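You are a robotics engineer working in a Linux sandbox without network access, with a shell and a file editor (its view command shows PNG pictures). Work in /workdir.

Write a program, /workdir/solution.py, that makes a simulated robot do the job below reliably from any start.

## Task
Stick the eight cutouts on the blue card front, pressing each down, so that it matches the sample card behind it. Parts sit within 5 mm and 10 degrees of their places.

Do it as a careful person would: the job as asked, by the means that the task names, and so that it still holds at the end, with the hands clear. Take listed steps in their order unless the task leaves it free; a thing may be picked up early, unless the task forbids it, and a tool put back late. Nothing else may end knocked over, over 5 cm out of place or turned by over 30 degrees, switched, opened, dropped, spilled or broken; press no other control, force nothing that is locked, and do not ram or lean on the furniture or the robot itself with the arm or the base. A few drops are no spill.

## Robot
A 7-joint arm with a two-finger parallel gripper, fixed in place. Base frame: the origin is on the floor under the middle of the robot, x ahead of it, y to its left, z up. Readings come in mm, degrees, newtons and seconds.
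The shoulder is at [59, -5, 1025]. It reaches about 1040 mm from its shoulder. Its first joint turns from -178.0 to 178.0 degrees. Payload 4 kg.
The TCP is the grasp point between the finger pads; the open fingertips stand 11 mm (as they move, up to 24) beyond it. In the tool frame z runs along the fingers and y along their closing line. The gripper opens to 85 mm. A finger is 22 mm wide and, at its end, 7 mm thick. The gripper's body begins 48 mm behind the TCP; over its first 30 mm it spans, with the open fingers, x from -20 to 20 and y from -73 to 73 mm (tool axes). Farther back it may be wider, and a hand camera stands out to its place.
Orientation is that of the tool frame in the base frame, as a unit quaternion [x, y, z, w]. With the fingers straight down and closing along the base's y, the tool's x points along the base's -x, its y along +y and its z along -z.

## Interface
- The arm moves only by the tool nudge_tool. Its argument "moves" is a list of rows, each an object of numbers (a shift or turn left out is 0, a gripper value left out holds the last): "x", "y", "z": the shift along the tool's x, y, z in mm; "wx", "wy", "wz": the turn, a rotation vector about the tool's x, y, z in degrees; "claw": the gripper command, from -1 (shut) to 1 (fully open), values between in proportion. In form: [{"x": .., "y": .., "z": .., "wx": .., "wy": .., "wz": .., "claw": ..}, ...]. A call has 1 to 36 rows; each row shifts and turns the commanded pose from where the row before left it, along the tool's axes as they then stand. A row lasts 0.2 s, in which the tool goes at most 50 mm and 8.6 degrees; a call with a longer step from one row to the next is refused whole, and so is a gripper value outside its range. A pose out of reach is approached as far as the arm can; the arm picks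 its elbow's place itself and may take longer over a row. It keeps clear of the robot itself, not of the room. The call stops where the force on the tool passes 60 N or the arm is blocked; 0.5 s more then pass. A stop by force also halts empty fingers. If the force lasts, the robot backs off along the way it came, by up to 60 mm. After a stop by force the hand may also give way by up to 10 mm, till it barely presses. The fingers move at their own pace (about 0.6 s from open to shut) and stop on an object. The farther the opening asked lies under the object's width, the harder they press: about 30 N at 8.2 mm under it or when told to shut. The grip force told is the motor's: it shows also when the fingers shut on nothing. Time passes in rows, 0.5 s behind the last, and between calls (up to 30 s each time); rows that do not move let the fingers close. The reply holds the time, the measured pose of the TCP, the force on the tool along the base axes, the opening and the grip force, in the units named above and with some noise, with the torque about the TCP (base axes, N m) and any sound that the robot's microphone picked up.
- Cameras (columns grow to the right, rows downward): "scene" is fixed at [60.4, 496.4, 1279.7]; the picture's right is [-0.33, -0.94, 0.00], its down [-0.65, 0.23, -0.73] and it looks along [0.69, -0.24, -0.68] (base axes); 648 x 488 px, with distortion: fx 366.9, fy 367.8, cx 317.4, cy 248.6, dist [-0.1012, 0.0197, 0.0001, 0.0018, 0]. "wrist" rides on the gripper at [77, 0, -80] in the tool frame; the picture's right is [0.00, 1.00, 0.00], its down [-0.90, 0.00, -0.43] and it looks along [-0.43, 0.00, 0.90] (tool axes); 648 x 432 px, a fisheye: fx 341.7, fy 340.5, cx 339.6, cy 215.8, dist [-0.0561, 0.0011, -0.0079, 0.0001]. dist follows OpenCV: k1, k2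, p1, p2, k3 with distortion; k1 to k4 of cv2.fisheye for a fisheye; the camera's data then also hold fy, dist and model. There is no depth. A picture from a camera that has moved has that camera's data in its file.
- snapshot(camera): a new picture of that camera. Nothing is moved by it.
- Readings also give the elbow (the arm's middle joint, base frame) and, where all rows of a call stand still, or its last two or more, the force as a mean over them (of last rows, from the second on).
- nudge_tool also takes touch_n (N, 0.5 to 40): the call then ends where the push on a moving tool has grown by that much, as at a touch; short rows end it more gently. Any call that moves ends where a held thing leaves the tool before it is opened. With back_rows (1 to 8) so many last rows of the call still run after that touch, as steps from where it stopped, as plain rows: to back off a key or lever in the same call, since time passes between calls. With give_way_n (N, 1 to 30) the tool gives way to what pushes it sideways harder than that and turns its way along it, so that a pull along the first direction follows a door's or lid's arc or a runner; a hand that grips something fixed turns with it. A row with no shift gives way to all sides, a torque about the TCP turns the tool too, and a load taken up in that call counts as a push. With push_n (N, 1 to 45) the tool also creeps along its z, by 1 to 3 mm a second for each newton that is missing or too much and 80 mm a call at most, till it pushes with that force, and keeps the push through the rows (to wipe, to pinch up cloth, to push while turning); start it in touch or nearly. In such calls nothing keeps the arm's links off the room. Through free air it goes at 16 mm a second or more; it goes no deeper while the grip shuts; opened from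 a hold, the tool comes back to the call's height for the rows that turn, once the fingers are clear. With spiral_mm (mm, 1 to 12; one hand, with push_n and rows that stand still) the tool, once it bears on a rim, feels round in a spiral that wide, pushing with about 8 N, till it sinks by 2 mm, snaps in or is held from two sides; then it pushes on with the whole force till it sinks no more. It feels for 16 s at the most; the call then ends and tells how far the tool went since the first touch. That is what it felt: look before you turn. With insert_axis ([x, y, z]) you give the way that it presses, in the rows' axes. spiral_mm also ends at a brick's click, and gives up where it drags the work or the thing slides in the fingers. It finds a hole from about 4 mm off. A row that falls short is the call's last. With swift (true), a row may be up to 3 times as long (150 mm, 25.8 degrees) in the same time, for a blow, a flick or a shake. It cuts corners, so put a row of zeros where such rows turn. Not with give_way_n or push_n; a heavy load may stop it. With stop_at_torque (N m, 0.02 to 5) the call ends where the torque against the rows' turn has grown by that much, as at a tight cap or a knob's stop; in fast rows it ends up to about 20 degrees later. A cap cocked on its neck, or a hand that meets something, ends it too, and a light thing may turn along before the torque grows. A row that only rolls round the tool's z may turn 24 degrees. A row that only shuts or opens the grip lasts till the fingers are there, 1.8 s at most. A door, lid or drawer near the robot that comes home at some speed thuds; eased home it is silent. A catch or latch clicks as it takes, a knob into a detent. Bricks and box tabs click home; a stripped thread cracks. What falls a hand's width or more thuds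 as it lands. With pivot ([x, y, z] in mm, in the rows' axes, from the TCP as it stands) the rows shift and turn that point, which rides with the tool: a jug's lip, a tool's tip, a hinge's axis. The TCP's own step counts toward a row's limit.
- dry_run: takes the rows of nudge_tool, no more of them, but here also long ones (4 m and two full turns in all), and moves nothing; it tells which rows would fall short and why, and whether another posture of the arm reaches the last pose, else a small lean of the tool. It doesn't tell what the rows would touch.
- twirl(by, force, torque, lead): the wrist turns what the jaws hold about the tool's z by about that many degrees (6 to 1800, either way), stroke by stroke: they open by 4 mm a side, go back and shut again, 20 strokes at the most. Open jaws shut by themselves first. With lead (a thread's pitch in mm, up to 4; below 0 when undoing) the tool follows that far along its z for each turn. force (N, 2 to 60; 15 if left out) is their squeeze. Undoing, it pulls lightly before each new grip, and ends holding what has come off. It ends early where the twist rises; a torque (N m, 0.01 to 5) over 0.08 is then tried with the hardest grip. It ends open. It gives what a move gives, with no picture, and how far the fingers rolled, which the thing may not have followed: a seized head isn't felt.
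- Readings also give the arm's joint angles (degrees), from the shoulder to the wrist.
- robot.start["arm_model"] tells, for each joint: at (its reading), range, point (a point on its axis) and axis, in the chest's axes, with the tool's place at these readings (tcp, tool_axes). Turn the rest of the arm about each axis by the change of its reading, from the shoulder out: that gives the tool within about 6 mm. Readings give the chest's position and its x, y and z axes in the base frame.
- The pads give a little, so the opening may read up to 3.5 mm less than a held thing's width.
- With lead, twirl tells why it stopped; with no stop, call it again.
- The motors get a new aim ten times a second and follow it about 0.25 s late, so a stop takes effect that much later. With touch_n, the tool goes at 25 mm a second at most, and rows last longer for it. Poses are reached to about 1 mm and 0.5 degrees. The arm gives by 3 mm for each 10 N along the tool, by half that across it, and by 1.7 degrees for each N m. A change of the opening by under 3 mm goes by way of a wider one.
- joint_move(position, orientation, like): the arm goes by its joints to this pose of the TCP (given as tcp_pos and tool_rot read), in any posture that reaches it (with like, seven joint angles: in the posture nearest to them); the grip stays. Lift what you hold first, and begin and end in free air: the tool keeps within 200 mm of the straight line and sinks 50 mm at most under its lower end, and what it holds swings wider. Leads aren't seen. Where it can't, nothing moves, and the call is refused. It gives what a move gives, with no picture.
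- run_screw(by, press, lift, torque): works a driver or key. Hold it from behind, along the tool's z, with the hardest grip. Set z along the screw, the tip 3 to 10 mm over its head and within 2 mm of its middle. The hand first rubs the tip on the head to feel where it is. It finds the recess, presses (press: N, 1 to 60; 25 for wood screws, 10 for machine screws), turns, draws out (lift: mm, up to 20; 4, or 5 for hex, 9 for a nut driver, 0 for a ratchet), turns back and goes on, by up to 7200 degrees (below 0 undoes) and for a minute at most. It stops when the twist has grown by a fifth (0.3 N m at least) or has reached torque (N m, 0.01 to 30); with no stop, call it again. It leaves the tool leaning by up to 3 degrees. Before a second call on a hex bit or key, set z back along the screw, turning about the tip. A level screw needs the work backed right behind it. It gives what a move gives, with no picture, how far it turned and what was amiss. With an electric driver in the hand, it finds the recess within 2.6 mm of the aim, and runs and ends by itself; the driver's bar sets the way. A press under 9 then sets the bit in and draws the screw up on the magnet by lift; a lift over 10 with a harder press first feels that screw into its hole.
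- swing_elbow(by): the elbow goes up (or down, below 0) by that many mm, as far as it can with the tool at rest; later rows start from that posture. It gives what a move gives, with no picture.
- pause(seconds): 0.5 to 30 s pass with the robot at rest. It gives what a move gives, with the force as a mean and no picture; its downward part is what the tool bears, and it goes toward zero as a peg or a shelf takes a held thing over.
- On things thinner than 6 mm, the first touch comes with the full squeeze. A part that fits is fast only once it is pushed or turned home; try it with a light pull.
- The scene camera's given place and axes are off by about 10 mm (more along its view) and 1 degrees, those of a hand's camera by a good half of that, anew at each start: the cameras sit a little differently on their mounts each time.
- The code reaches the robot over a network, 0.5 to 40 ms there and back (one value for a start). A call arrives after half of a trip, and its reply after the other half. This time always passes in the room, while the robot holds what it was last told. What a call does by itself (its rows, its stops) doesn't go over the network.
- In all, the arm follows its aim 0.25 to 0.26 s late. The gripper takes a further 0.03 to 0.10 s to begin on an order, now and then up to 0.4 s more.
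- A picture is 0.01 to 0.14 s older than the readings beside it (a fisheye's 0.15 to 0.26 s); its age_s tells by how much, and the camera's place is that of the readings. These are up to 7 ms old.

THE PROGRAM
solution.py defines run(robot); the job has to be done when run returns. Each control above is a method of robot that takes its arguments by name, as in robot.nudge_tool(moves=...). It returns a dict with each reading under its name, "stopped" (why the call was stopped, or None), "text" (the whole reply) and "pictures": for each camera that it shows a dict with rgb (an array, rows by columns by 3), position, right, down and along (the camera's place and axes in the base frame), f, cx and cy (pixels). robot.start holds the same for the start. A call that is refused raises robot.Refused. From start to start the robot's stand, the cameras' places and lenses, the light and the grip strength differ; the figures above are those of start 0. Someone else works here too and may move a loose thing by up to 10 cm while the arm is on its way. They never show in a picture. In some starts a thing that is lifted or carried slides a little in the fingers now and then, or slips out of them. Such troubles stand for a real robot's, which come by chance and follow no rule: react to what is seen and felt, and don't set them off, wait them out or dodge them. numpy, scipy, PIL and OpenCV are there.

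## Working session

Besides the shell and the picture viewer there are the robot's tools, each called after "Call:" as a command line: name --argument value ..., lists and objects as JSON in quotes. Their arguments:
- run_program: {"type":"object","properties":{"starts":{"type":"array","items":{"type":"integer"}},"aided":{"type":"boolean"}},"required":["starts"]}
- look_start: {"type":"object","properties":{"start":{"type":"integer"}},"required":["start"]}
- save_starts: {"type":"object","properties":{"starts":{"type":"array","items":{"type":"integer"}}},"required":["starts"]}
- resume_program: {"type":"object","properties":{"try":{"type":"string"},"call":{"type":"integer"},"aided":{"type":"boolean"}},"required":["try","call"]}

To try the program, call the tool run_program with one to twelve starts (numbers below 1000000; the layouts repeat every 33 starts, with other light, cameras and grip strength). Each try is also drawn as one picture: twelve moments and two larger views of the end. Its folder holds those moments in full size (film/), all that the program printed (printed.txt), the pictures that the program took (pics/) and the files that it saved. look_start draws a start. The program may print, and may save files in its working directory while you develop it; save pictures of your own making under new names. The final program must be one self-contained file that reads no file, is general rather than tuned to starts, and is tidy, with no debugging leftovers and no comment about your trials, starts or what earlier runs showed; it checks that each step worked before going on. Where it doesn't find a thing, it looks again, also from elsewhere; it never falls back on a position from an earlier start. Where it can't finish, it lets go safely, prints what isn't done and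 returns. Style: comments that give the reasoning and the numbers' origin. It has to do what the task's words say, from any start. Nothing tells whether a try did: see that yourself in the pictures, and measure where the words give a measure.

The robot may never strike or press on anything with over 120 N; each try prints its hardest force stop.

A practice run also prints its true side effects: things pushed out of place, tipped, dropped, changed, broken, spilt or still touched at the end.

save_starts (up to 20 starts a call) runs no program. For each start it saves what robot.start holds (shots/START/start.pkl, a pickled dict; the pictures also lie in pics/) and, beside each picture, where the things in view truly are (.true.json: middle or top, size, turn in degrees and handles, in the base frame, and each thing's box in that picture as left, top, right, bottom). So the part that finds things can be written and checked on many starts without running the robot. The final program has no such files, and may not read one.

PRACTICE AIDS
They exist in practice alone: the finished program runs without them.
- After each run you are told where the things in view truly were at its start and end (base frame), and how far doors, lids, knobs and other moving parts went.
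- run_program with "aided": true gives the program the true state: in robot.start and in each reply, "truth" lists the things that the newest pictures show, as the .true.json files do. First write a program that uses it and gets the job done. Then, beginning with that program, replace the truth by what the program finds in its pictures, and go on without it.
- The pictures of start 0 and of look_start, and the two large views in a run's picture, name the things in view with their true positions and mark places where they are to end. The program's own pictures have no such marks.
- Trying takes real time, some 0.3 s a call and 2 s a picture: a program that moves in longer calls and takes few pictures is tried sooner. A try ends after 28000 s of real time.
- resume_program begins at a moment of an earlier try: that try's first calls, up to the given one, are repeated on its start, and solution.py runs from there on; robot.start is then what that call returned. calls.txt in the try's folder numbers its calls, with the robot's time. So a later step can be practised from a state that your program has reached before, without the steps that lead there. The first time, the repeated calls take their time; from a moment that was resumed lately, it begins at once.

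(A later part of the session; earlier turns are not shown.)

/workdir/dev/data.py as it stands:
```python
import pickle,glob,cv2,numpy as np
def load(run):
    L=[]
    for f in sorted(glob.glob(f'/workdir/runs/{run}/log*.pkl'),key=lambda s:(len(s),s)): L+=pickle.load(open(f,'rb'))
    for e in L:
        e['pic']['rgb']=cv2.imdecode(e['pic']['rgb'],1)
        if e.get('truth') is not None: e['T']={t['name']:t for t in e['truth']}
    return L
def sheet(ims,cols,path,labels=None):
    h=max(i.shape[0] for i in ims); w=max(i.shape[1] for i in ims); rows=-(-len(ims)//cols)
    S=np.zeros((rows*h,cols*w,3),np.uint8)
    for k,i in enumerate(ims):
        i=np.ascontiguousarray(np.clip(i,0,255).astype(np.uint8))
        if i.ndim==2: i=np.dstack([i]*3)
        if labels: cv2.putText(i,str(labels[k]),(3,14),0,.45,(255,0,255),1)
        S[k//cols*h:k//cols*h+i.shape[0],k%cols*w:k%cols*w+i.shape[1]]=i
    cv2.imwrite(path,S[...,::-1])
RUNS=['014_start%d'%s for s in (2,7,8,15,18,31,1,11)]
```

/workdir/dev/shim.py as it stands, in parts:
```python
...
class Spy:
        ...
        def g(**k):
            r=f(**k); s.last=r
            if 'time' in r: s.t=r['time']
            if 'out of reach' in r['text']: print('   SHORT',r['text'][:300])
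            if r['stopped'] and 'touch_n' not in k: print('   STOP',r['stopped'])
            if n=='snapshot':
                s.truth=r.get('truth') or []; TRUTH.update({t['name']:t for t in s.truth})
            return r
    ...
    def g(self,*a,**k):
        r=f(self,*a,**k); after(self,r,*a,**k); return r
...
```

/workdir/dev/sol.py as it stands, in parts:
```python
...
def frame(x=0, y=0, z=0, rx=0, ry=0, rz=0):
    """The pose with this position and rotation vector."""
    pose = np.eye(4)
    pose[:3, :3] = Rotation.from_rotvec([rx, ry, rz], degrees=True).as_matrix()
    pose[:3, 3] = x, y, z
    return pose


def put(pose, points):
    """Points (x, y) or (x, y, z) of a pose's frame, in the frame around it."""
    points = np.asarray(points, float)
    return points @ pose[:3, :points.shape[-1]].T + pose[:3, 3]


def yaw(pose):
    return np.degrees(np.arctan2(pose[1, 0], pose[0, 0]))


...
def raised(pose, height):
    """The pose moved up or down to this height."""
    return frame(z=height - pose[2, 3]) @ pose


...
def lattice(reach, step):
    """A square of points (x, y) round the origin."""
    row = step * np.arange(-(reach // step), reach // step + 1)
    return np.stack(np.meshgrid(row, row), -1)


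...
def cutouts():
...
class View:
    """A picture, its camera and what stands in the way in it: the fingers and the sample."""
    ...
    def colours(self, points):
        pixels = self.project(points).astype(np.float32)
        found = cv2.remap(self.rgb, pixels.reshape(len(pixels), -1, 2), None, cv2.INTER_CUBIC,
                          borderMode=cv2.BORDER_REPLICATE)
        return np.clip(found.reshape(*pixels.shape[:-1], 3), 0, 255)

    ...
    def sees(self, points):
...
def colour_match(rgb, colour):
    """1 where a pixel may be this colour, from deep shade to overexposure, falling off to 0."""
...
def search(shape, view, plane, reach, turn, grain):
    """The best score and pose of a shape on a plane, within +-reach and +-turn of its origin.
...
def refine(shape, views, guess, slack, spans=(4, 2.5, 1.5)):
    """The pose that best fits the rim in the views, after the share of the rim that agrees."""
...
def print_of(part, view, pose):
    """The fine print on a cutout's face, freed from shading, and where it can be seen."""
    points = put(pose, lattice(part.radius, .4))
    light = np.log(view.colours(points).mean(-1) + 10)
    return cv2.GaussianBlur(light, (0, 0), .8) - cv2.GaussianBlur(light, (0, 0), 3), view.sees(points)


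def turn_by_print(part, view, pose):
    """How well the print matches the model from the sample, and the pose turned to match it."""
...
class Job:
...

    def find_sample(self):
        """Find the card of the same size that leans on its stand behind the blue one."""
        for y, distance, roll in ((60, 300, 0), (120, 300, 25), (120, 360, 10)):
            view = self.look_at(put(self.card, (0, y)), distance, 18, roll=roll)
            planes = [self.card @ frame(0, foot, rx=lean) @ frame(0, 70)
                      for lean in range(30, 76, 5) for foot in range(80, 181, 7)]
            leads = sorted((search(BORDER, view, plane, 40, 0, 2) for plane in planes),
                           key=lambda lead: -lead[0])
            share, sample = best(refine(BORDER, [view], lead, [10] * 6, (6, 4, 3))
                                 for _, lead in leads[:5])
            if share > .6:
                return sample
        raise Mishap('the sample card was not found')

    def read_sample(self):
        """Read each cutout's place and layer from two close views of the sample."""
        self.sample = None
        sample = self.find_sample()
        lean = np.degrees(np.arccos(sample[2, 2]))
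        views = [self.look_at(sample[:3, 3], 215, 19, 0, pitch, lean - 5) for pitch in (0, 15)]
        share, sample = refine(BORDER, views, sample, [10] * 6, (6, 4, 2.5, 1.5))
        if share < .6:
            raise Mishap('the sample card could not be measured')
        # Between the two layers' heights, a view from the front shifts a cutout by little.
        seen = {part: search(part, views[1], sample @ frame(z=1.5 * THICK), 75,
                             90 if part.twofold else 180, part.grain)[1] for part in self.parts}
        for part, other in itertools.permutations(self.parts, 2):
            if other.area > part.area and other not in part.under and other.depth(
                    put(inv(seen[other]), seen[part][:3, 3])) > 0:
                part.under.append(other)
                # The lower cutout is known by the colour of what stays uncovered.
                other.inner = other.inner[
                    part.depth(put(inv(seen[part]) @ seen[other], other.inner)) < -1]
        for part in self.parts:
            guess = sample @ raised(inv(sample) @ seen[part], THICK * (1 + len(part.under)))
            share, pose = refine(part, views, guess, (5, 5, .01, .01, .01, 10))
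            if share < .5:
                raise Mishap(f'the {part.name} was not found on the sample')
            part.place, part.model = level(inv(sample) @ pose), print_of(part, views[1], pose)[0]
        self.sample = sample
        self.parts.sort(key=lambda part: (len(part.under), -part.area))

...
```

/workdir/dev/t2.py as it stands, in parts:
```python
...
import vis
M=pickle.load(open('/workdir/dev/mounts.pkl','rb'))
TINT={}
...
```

```bash
cd /workdir/dev; cat > lg.py <<'EOF'
import sys,pickle,glob,cv2,numpy as np
sys.path.insert(0,'/workdir/dev')
from sol import *
import sol
from data import sheet
np.set_printoptions(precision=2,suppress=True,linewidth=200)
def load(run,maxfiles=99):
    L=[]
    for f in sorted(glob.glob(f'/workdir/runs/{run}/log*.pkl'),key=lambda s:(len(s),s))[:maxfiles]: L+=pickle.load(open(f,'rb'))
    for e in L:
        e['pic']['rgb']=cv2.imdecode(e['pic']['rgb'],1); e['T']={t['name']:t for t in e['truth'] or []}
    return L
def mv(e):
    tool=frame(*e['p']); tool[:3,:3]=e['R']; v=View(e['pic'],tool,e['w']); v.pose=tool@e['mount']; v.tint=e['tint']; v.sample=e['sample']; return v
def tp(e,part):
    t=e['T'].get(part.name+' cutout'); return None if t is None else frame(*(np.array(t['centre'])+[0,0,3]),rz=t['yaw'])
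def dif(a,b):
    d=inv(a)@b; return np.r_[d[:3,3],yaw(d),np.degrees(np.arccos(min(1,d[2,2])))]
def rect(v,pose,r=45,g=.25,shape=None,fit=None):
    im=np.ascontiguousarray(v.colours(put(pose,lattice(r,g)))[::-1].astype(np.uint8)); n=im.shape[0]//2
    if shape is not None:
        pts=shape.rim if fit is None else put(inv(pose)@fit,shape.rim)[:,:2]
        for x,y in pts: cv2.circle(im,(int(round(n+x/g)),int(round(n-y/g))),0,(255,0,255),-1)
    return im
EOF
python - <<'EOF'
from lg import *
L=load('017_start7',1); idx=list(range(15,27))
sheet([L[i]['pic']['rgb'][::2,::2] for i in idx],4,'v.png',[f"{i} {L[i]['tag'][-22:]}" for i in idx])
for i in idx: print(i,L[i]['T'].get('wave cutout'))
EOF
```

```text
15 {'name': 'wave cutout', 'centre': [665.0, 106.0, 759.0], 'size': [156.0, 24.0, 6.0], 'yaw': -45.0, 'tilt': 0, 'foot_top_z': [756.0, 762.0]}
16 {'name': 'wave cutout', 'centre': [665.0, 106.0, 759.0], 'size': [156.0, 24.0, 6.0], 'yaw': -45.0, 'tilt': 0, 'foot_top_z': [756.0, 762.0]}
17 {'name': 'wave cutout', 'centre': [665.0, 106.0, 759.0], 'size': [156.0, 24.0, 6.0], 'yaw': -45.0, 'tilt': 0, 'foot_top_z': [756.0, 762.0]}
18 {'name': 'wave cutout', 'centre': [665.0, 106.0, 759.0], 'size': [156.0, 24.0, 6.0], 'yaw': -45.0, 'tilt': 0, 'foot_top_z': [756.0, 762.0]}
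19 {'name': 'wave cutout', 'centre': [658.0, 130.0, 757.0], 'size': [156.0, 24.0, 6.0], 'yaw': -46.0, 'tilt': 23, 'foot_top_z': [749.0, 765.0]}
20 {'name': 'wave cutout', 'centre': [658.0, 130.0, 757.0], 'size': [156.0, 24.0, 6.0], 'yaw': -46.0, 'tilt': 23, 'foot_top_z': [749.0, 765.0]}
21 {'name': 'wave cutout', 'centre': [658.0, 130.0, 757.0], 'size': [156.0, 24.0, 6.0], 'yaw': -46.0, 'tilt': 23, 'foot_top_z': [749.0, 765.0]}
22 {'name': 'wave cutout', 'centre': [656.0, 126.0, 758.0], 'size': [156.0, 24.0, 6.0], 'yaw': -45.0, 'tilt': 35, 'foot_top_z': [749.0, 768.0]}
23 {'name': 'wave cutout', 'centre': [656.0, 126.0, 758.0], 'size': [156.0, 24.0, 6.0], 'yaw': -45.0, 'tilt': 35, 'foot_top_z': [749.0, 768.0]}
24 {'name': 'wave cutout', 'centre': [656.0, 126.0, 758.0], 'size': [156.0, 24.0, 6.0], 'yaw': -45.0, 'tilt': 35, 'foot_top_z': [749.0, 768.0]}
25 {'name': 'wave cutout', 'centre': [656.0, 126.0, 758.0], 'size': [156.0, 24.0, 6.0], 'yaw': -45.0, 'tilt': 35, 'foot_top_z': [749.0, 768.0]}
26 {'name': 'wave cutout', 'centre': [656.0, 126.0, 758.0], 'size': [156.0, 24.0, 6.0], 'yaw': -45.0, 'tilt': 35, 'foot_top_z': [749.0, 768.0]}
```

View /workdir/dev/v.png

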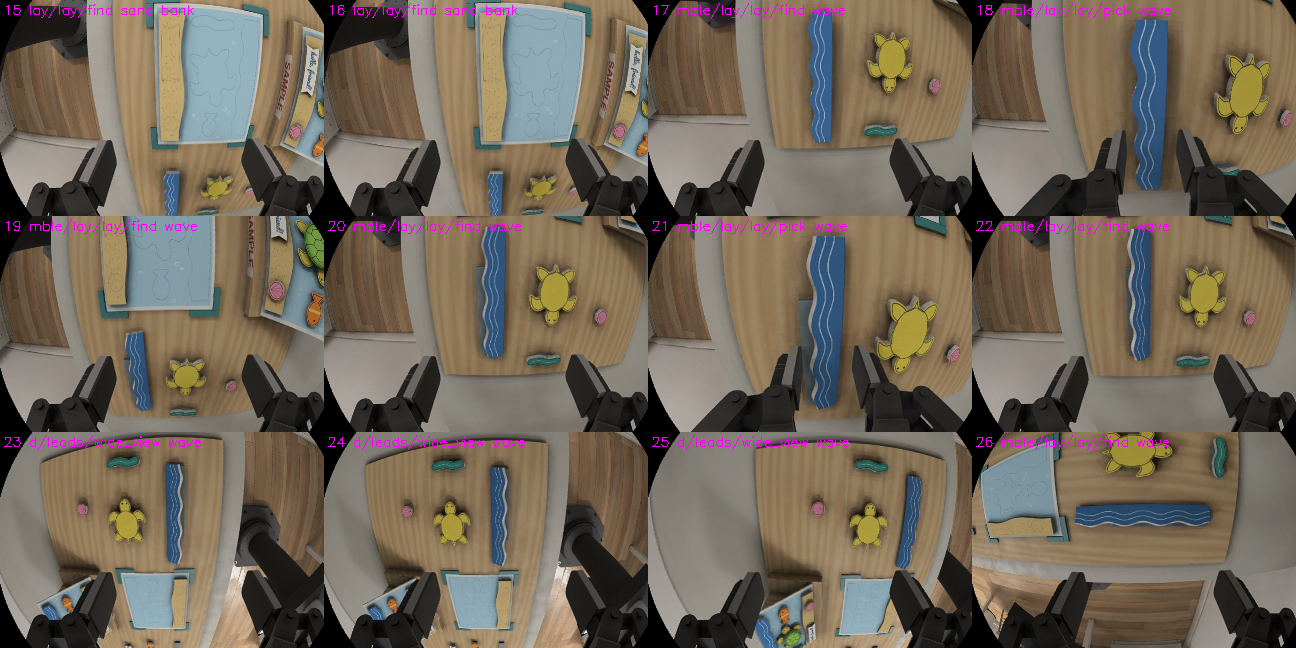

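```bash
cd /workdir; head -5 runs/017_start7/calls.txt | cut -c1-400; grep -n -i "60 N\|limit" runs/017_start7/calls.txt | cut -c1-300; wc -l runs/017_start7/calls.txt; sed -n 770,790p runs/017_start7/calls.txt | cut -c1-260
```

```text
1 0.2 s snapshot
2 4.1 s joint_move
3 5.2 s nudge_tool
4 5.2 s snapshot
5 8.4 s nudge_tool
899 runs/017_start7/calls.txt
770 1300.7 s nudge_tool
771 1301.8 s nudge_tool
772 1301.9 s snapshot
773 1303.7 s nudge_tool
774 1303.8 s snapshot
775 1309.7 s nudge_tool
776 1309.7 s snapshot
777 1313.5 s nudge_tool
778 1313.5 s snapshot
779 1317.1 s nudge_tool
780 1318.2 s nudge_tool
781 1318.3 s snapshot
782 1319.7 s nudge_tool
783 1321.5 s nudge_tool
784 1322.4 s nudge_tool
785 1324.2 s nudge_tool
786 1325.5 s nudge_tool
787 1327.1 s nudge_tool
788 1327.1 s snapshot
789 1328.8 s nudge_tool
790 1330.0 s nudge_tool
```

```bash
cd /workdir/dev; python - <<'EOF'
from lg import *
P={p.name:p for p in cutouts()}; g=P['greeting']
ims=[];lab=[]
for run in ('017_start18','017_start15','017_start31','017_start1'):
    L=load(run,3)
    vs=[mv(e) for e in L if 'read_sample' in e['tag'] and 'find_sample' not in e['tag']]; S=L[12]['sample']
    q,p=refine(g,vs,S@frame(-34.2,-46.2,12),(5,5,.01,.01,.01,10)); g.model=print_of(g,vs[1],p)[0]
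    ims.append(rect(vs[1],p,36,.25,g)[80:-80]); lab.append(run+' sample %.2f'%q)
    n=0
    for i,e in enumerate(L):
        if e['tag'].endswith('greeting') and n<4 and tp(e,g) is not None:
            n+=1; v=mv(e); t=tp(e,g)
            sc,p0=search(g,v,t,15,30,g.grain); q,p=refine(g,[v],p0,(5,5,1,2,2,15)); inner=put(p,g.inner)
            c=np.median(colour_match(v.colours(inner),g.colour*v.tint)); m,p2=turn_by_print(g,v,p)
            print(run,i,e['tag'][-25:],'search %.2f share %.2f col %.2f print %.2f'%(sc,q,c,m),dif(t,p),np.median(v.colours(inner),0))
            ims.append(rect(v,t,36,.25,g,p)[80:-80]); lab.append(f'{i}')
sheet(ims,5,'v.png',lab)
EOF
```

```text
017_start18 42 ble/lay/lay/find greeting search 0.87 share 1.00 col 0.99 print 0.94 [ 0.09  0.27  0.33 -0.11  0.05] [232.35 217.96 200.76]
017_start18 43 /leads/wide_view greeting search 0.88 share 1.00 col 0.97 print 0.83 [-1.28  0.26 -0.32 -0.02  2.  ] [209.59 199.88 188.97]
017_start18 44 ble/lay/lay/find greeting search 0.87 share 1.00 col 0.99 print 0.95 [ 0.04 -0.23 -0.1   0.06  1.61] [210.69 195.64 179.57]
017_start18 45 /leads/wide_view greeting search 0.88 share 1.00 col 0.98 print 0.84 [-1.31 -0.15 -0.15  0.14  2.69] [222.3  211.65 199.7 ]
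017_start15 48 ble/lay/lay/find greeting search 0.80 share 1.00 col 0.86 print 0.96 [-0.4  -0.08 -0.15  0.15  0.3 ] [245.7  252.93 250.74]
017_start15 49 /leads/wide_view greeting search 0.81 share 0.99 col 0.95 print 0.84 [-1.25 -0.02  0.13 -0.13  1.51] [252.78 254.63 254.66]
017_start15 50 ble/lay/lay/find greeting search 0.81 share 1.00 col 0.95 print 0.95 [-0.38 -0.03 -0.56  0.31  1.88] [253.02 254.12 254.27]
017_start15 51 ble/lay/lay/pick greeting search 0.82 share 0.99 col 0.94 print 0.89 [-0.71  0.51 -0.06  0.1   0.32] [207.47 215.   205.86]
017_start31 42 ble/lay/lay/find greeting search 0.86 share 1.00 col 0.98 print 0.96 [ 0.22  0.51  0.12 -0.17  0.17] [230.08 222.37 212.98]
017_start31 43 /leads/wide_view greeting search 0.87 share 0.99 col 0.97 print 0.87 [-0.22  0.02 -0.42 -0.31  2.36] [203.45 200.24 196.22]
017_start31 44 ble/lay/lay/find greeting search 0.86 share 1.00 col 0.99 print 0.95 [ 0.42 -0.27 -0.47 -0.03  2.1 ] [204.81 196.14 187.05]
017_start31 45 ble/lay/lay/pick greeting search 0.86 share 1.00 col 0.99 print 0.92 [ 0.73  0.22  0.17 -0.06  0.15] [173.86 166.71 158.62]
017_start1 45 ble/lay/lay/find greeting search 0.85 share 1.00 col 0.94 print 0.96 [ 0.06  0.33  0.12 -0.16  0.05] [230.01 237.85 225.2 ]
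017_start1 46 ble/lay/lay/pick greeting search 0.85 share 1.00 col 0.99 print 0.91 [-0.11  0.04 -0.1   0.07  0.25] [177.86 182.96 169.27]
017_start1 47 lay/lay/put_down greeting search 0.68 share 0.99 col 0.98 print 0.82 [-0.04  0.37 -0.23 -0.01  0.84] [105.89 115.44 105.28]
017_start1 48 ble/lay/lay/find greeting search 0.85 share 1.00 col 0.95 print 0.96 [ 0.41 -0.09 -0.06  0.3   0.18] [214.56 223.23 210.7 ]
```

View /workdir/dev/v.png

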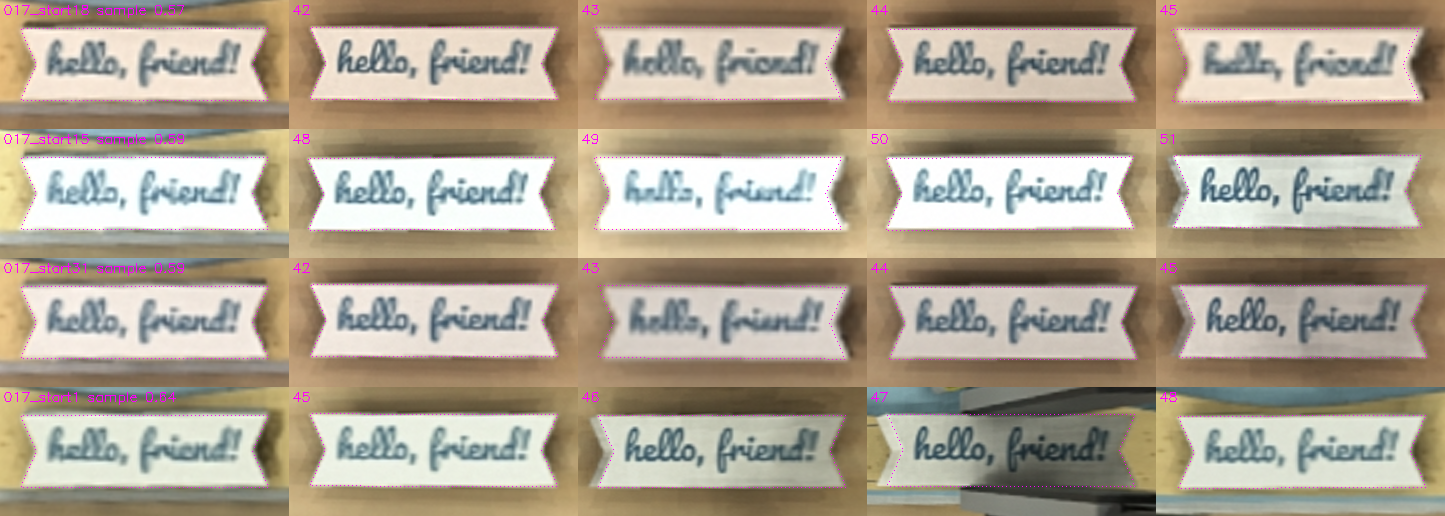

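```bash
cd /workdir/dev; python - <<'EOF'
from lg import *
P={p.name:p for p in cutouts()}; g=P['greeting']
ims=[];lab=[]
for run in ('017_start18','017_start15','017_start31','017_start1'):
    L=load(run,2)
    vs=[mv(e) for e in L if 'read_sample' in e['tag'] and 'find_sample' not in e['tag']]; S=L[12]['sample']
    p=search(g,vs[1],S@frame(z=9),75,90,g.grain)[1]; guess=S@raised(inv(S)@p,12)
    q,p=refine(g,vs,guess,(5,5,.01,.01,.01,10)); g.model=print_of(g,vs[1],p)[0]; print(dif(S,guess),dif(S,p),q,[refine(g,[v],guess,(5,5,.01,.01,.01,10))[0] for v in vs])
    ims.append(rect(vs[0],p,36,.25,g)[80:-80]); lab.append(run+' sample %.2f'%q)
    ims.append(rect(vs[1],p,36,.25,g)[80:-80]); lab.append(run+' sample %.2f'%q)
    n=0
    for i,e in enumerate(L):
        if e['tag'].endswith('greeting') and n<3 and tp(e,g) is not None:
            n+=1; v=mv(e); t=tp(e,g)
            sc,p0=search(g,v,t@frame(.4,.5,-3),15,30,g.grain); q,p=refine(g,[v],p0,(5,5,1,2,2,15)); inner=put(p,g.inner)
            c=np.median(colour_match(v.colours(inner),g.colour*v.tint)); m,p2=turn_by_print(g,v,p)
            print(run,i,e['tag'][-25:],'search %.2f share %.2f col %.2f print %.2f'%(sc,q,c,m),dif(t,p),dif(t,p2)[3])
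            ims.append(rect(v,p,36,.25,g)[80:-80]); lab.append(f'{i}')
sheet(ims,5,'v.png',lab)
EOF
```

```text
[-34.39 -47.62  12.     0.     0.  ] [-34.04 -47.58  12.     0.05   0.  ] 0.5306748466257669 [np.float64(0.49079754601226994), np.float64(0.558282208588957)]
017_start18 42 ble/lay/lay/find greeting search 0.87 share 1.00 col 0.98 print 0.31 [ 0.26  0.26 -1.61 -0.1   1.21] 179.86877515178065
017_start18 43 /leads/wide_view greeting search 0.88 share 1.00 col 0.98 print 0.35 [-2.02  0.26 -2.85  0.02  0.89] -179.9900858568225
017_start18 44 ble/lay/lay/find greeting search 0.87 share 0.94 col 0.99 print 0.88 [-0.06 -0.74 -2.57  0.06  0.56] 0.0457699287951154
[-34.39 -47.62  12.     0.     0.  ] [-34.24 -47.23  12.     0.14   0.  ] 0.5766871165644172 [np.float64(0.588957055214724), np.float64(0.5705521472392638)]
017_start15 48 ble/lay/lay/find greeting search 0.80 share 1.00 col 0.86 print 0.29 [-0.26 -0.08 -1.9   0.15  0.94] -179.73053444731823
017_start15 49 /leads/wide_view greeting search 0.81 share 0.99 col 0.95 print 0.26 [-1.96 -0.05 -2.44 -0.13  0.23] -179.4038363913937
017_start15 50 ble/lay/lay/find greeting search 0.82 share 0.99 col 0.95 print 0.91 [-0.45 -0.48 -2.72  0.35  0.91] 0.2270774032756466
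[-34.39 -47.62  12.    -0.     0.  ] [-34.07 -47.23  12.     0.39   0.  ] 0.5398773006134969 [np.float64(0.558282208588957), np.float64(0.6196319018404908)]
017_start31 42 ble/lay/lay/find greeting search 0.86 share 1.00 col 0.98 print 0.34 [ 0.41  0.5  -1.65 -0.16  0.54] -179.71172319495003
017_start31 43 /leads/wide_view greeting search 0.86 share 1.00 col 0.96 print 0.30 [-0.95  0.02 -2.95 -0.29  1.1 ] -179.24258436800386
017_start31 44 ble/lay/lay/find greeting search 0.86 share 0.94 col 0.99 print 0.89 [ 0.25 -0.8  -2.96 -0.06  1.3 ] 0.20733688690466204
[-34.39 -46.3   12.    -0.     0.  ] [-34.11 -46.33  12.    -0.09   0.  ] 0.6380368098159509 [np.float64(0.6257668711656442), np.float64(0.6441717791411042)]
017_start1 45 ble/lay/lay/find greeting search 0.86 share 1.00 col 0.94 print 0.95 [ 0.23  0.3  -1.67 -0.15  0.95] -0.19260790462751046
017_start1 46 ble/lay/lay/pick greeting search 0.84 share 1.00 col 0.98 print 0.91 [ 0.82  0.1  -1.87  0.04  1.09] -0.05046469871573097
017_start1 47 lay/lay/put_down greeting search 0.62 share 0.99 col 0.98 print 0.81 [ 1.25  0.42 -2.23  0.02  0.92] -0.39154776257954466
```

View /workdir/dev/v.png

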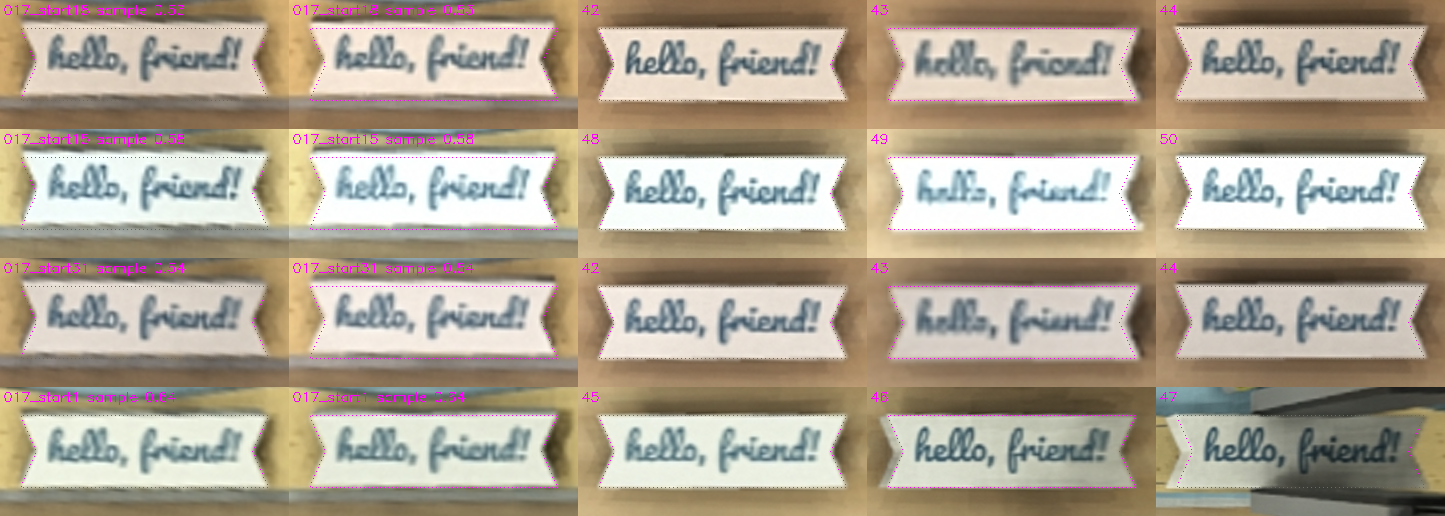

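```bash
cd /workdir/dev; python - <<'EOF'
from lg import *
L=load('017_start7')
last=None
for i,e in enumerate(L):
    t=e['T'].get('wave cutout')
    if t and str(t)!=last: print(i,e['tag'][-18:],t['centre'],t['yaw'],t['tilt'],t['foot_top_z'],np.round(e['p']),e['w']); last=str(t)
idx=[304,305,306,307,308,309]
ims=[L[i]['pic']['rgb'] for i in idx]
sheet(ims,3,'v.png',[f"{i} {L[i]['tag'][-22:]}" for i in idx])
EOF
```

```text
0 prepare/find_card  [665.0, 106.0, 759.0] -45.0 0 [756.0, 762.0] [542. 357. 984.] 85.1
19 /lay/lay/find wave [658.0, 130.0, 757.0] -46.0 23 [749.0, 765.0] [621. 242. 866.] 85.0
22 /lay/lay/find wave [656.0, 126.0, 758.0] -45.0 35 [749.0, 768.0] [671. 124. 865.] 85.3
36 /lay/lay/find wave [660.0, 131.0, 756.0] -44.0 22 [749.0, 764.0] [670. 120. 869.] 85.2
290 /lay/lay/find wave [661.0, 132.0, 756.0] -44.0 20 [749.0, 763.0] [675. 124. 868.] 85.3
306 /lay/lay/find wave [663.0, 133.0, 756.0] -44.0 18 [749.0, 762.0] [676. 126. 868.] 85.0
314 /lay/lay/find wave [663.0, 133.0, 756.0] -45.0 18 [749.0, 762.0] [676. 127. 862.] 85.2
316 /lay/lay/find wave [664.0, 134.0, 755.0] -45.0 17 [749.0, 762.0] [675. 129. 863.] 85.2
320 /lay/lay/find wave [667.0, 136.0, 752.0] -43.0 0 [749.0, 755.0] [678. 130. 862.] 84.7
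324 /lay/put_down wave [579.0, 323.0, 777.0] -45.0 0 [773.0, 780.0] [535. 366. 798.] 24.1
325 /lay/lay/find wave [577.0, 322.0, 754.0] -44.0 0 [751.0, 757.0] [593. 317. 865.] 85.2
```

View /workdir/dev/v.png

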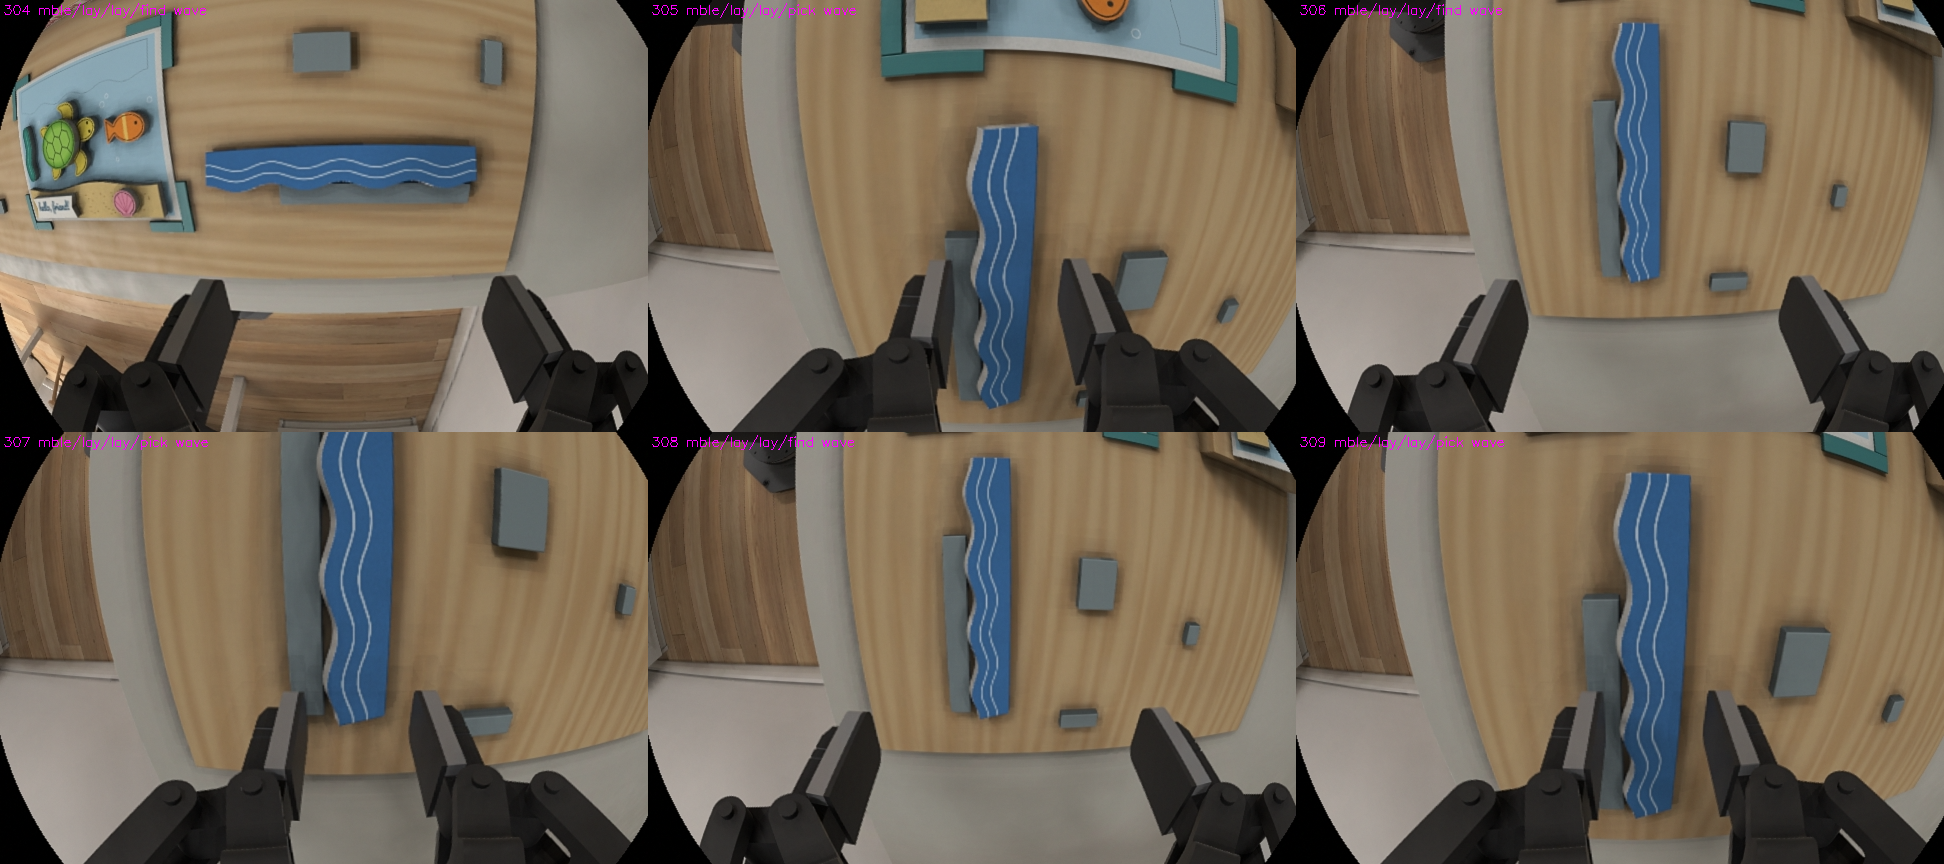

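```bash
cd /workdir/dev; python - <<'EOF'
from lg import *
POS={'sand':(-215,-45),'wave':(215,-45),'body':(190,35),'weed':(280,35),'fish':(-170,30),'shell':(-260,30),'greet':(-215,100),'sea':(215,110)}
ims=[];lab=[]
for run in ('017_start7','017_start18','017_start15'):
  L=load(run)
  for k,(u,v) in POS.items():
    if k in lab: continue
    cand=[]
    for i,e in enumerate(L):
        if i<14: continue
        P=e['card']@frame(u,v,5); V=mv(e); pts=put(P,[(-55,0),(55,0),(0,0)]) if k in('sand','wave') else put(P,[(-25,0),(25,0),(0,0)])
        occupied=any(norm(np.array(t['centre'])-P[:3,3])<20 for t in e['T'].values())
        if V.sees(pts).all() and not occupied: d=V.pose[:3,3]-P[:3,3]; cand.append((norm(d)+2*norm(d[:2]),i))
    if cand:
        e=L[min(cand)[1]]; im=rect(mv(e),e['card']@frame(u,v,5),70,.3); n=im.shape[0]//2
        for x in range(-60,61,10):
            for y in range(-30,31,10): cv2.circle(im,(int(n+x/.3),int(n-y/.3)),1,(255,0,0) if x==y==0 else (0,0,0),-1)
        ims.append(im[n-120:n+120]); lab.append(k)
e=L[5]; im=rect(mv(e),e['card']@frame(80,50,5),70,.3); n=im.shape[0]//2
for x in range(-60,61,10):
    for y in range(-30,31,10): cv2.circle(im,(int(n+x/.3),int(n-y/.3)),1,(255,0,0) if x==y==0 else (0,0,0),-1)
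ims.append(im[n-120:n+120]); lab.append('corner 80,50')
sheet(ims,3,'v.png',lab)
EOF
```

```text
(no output)
```

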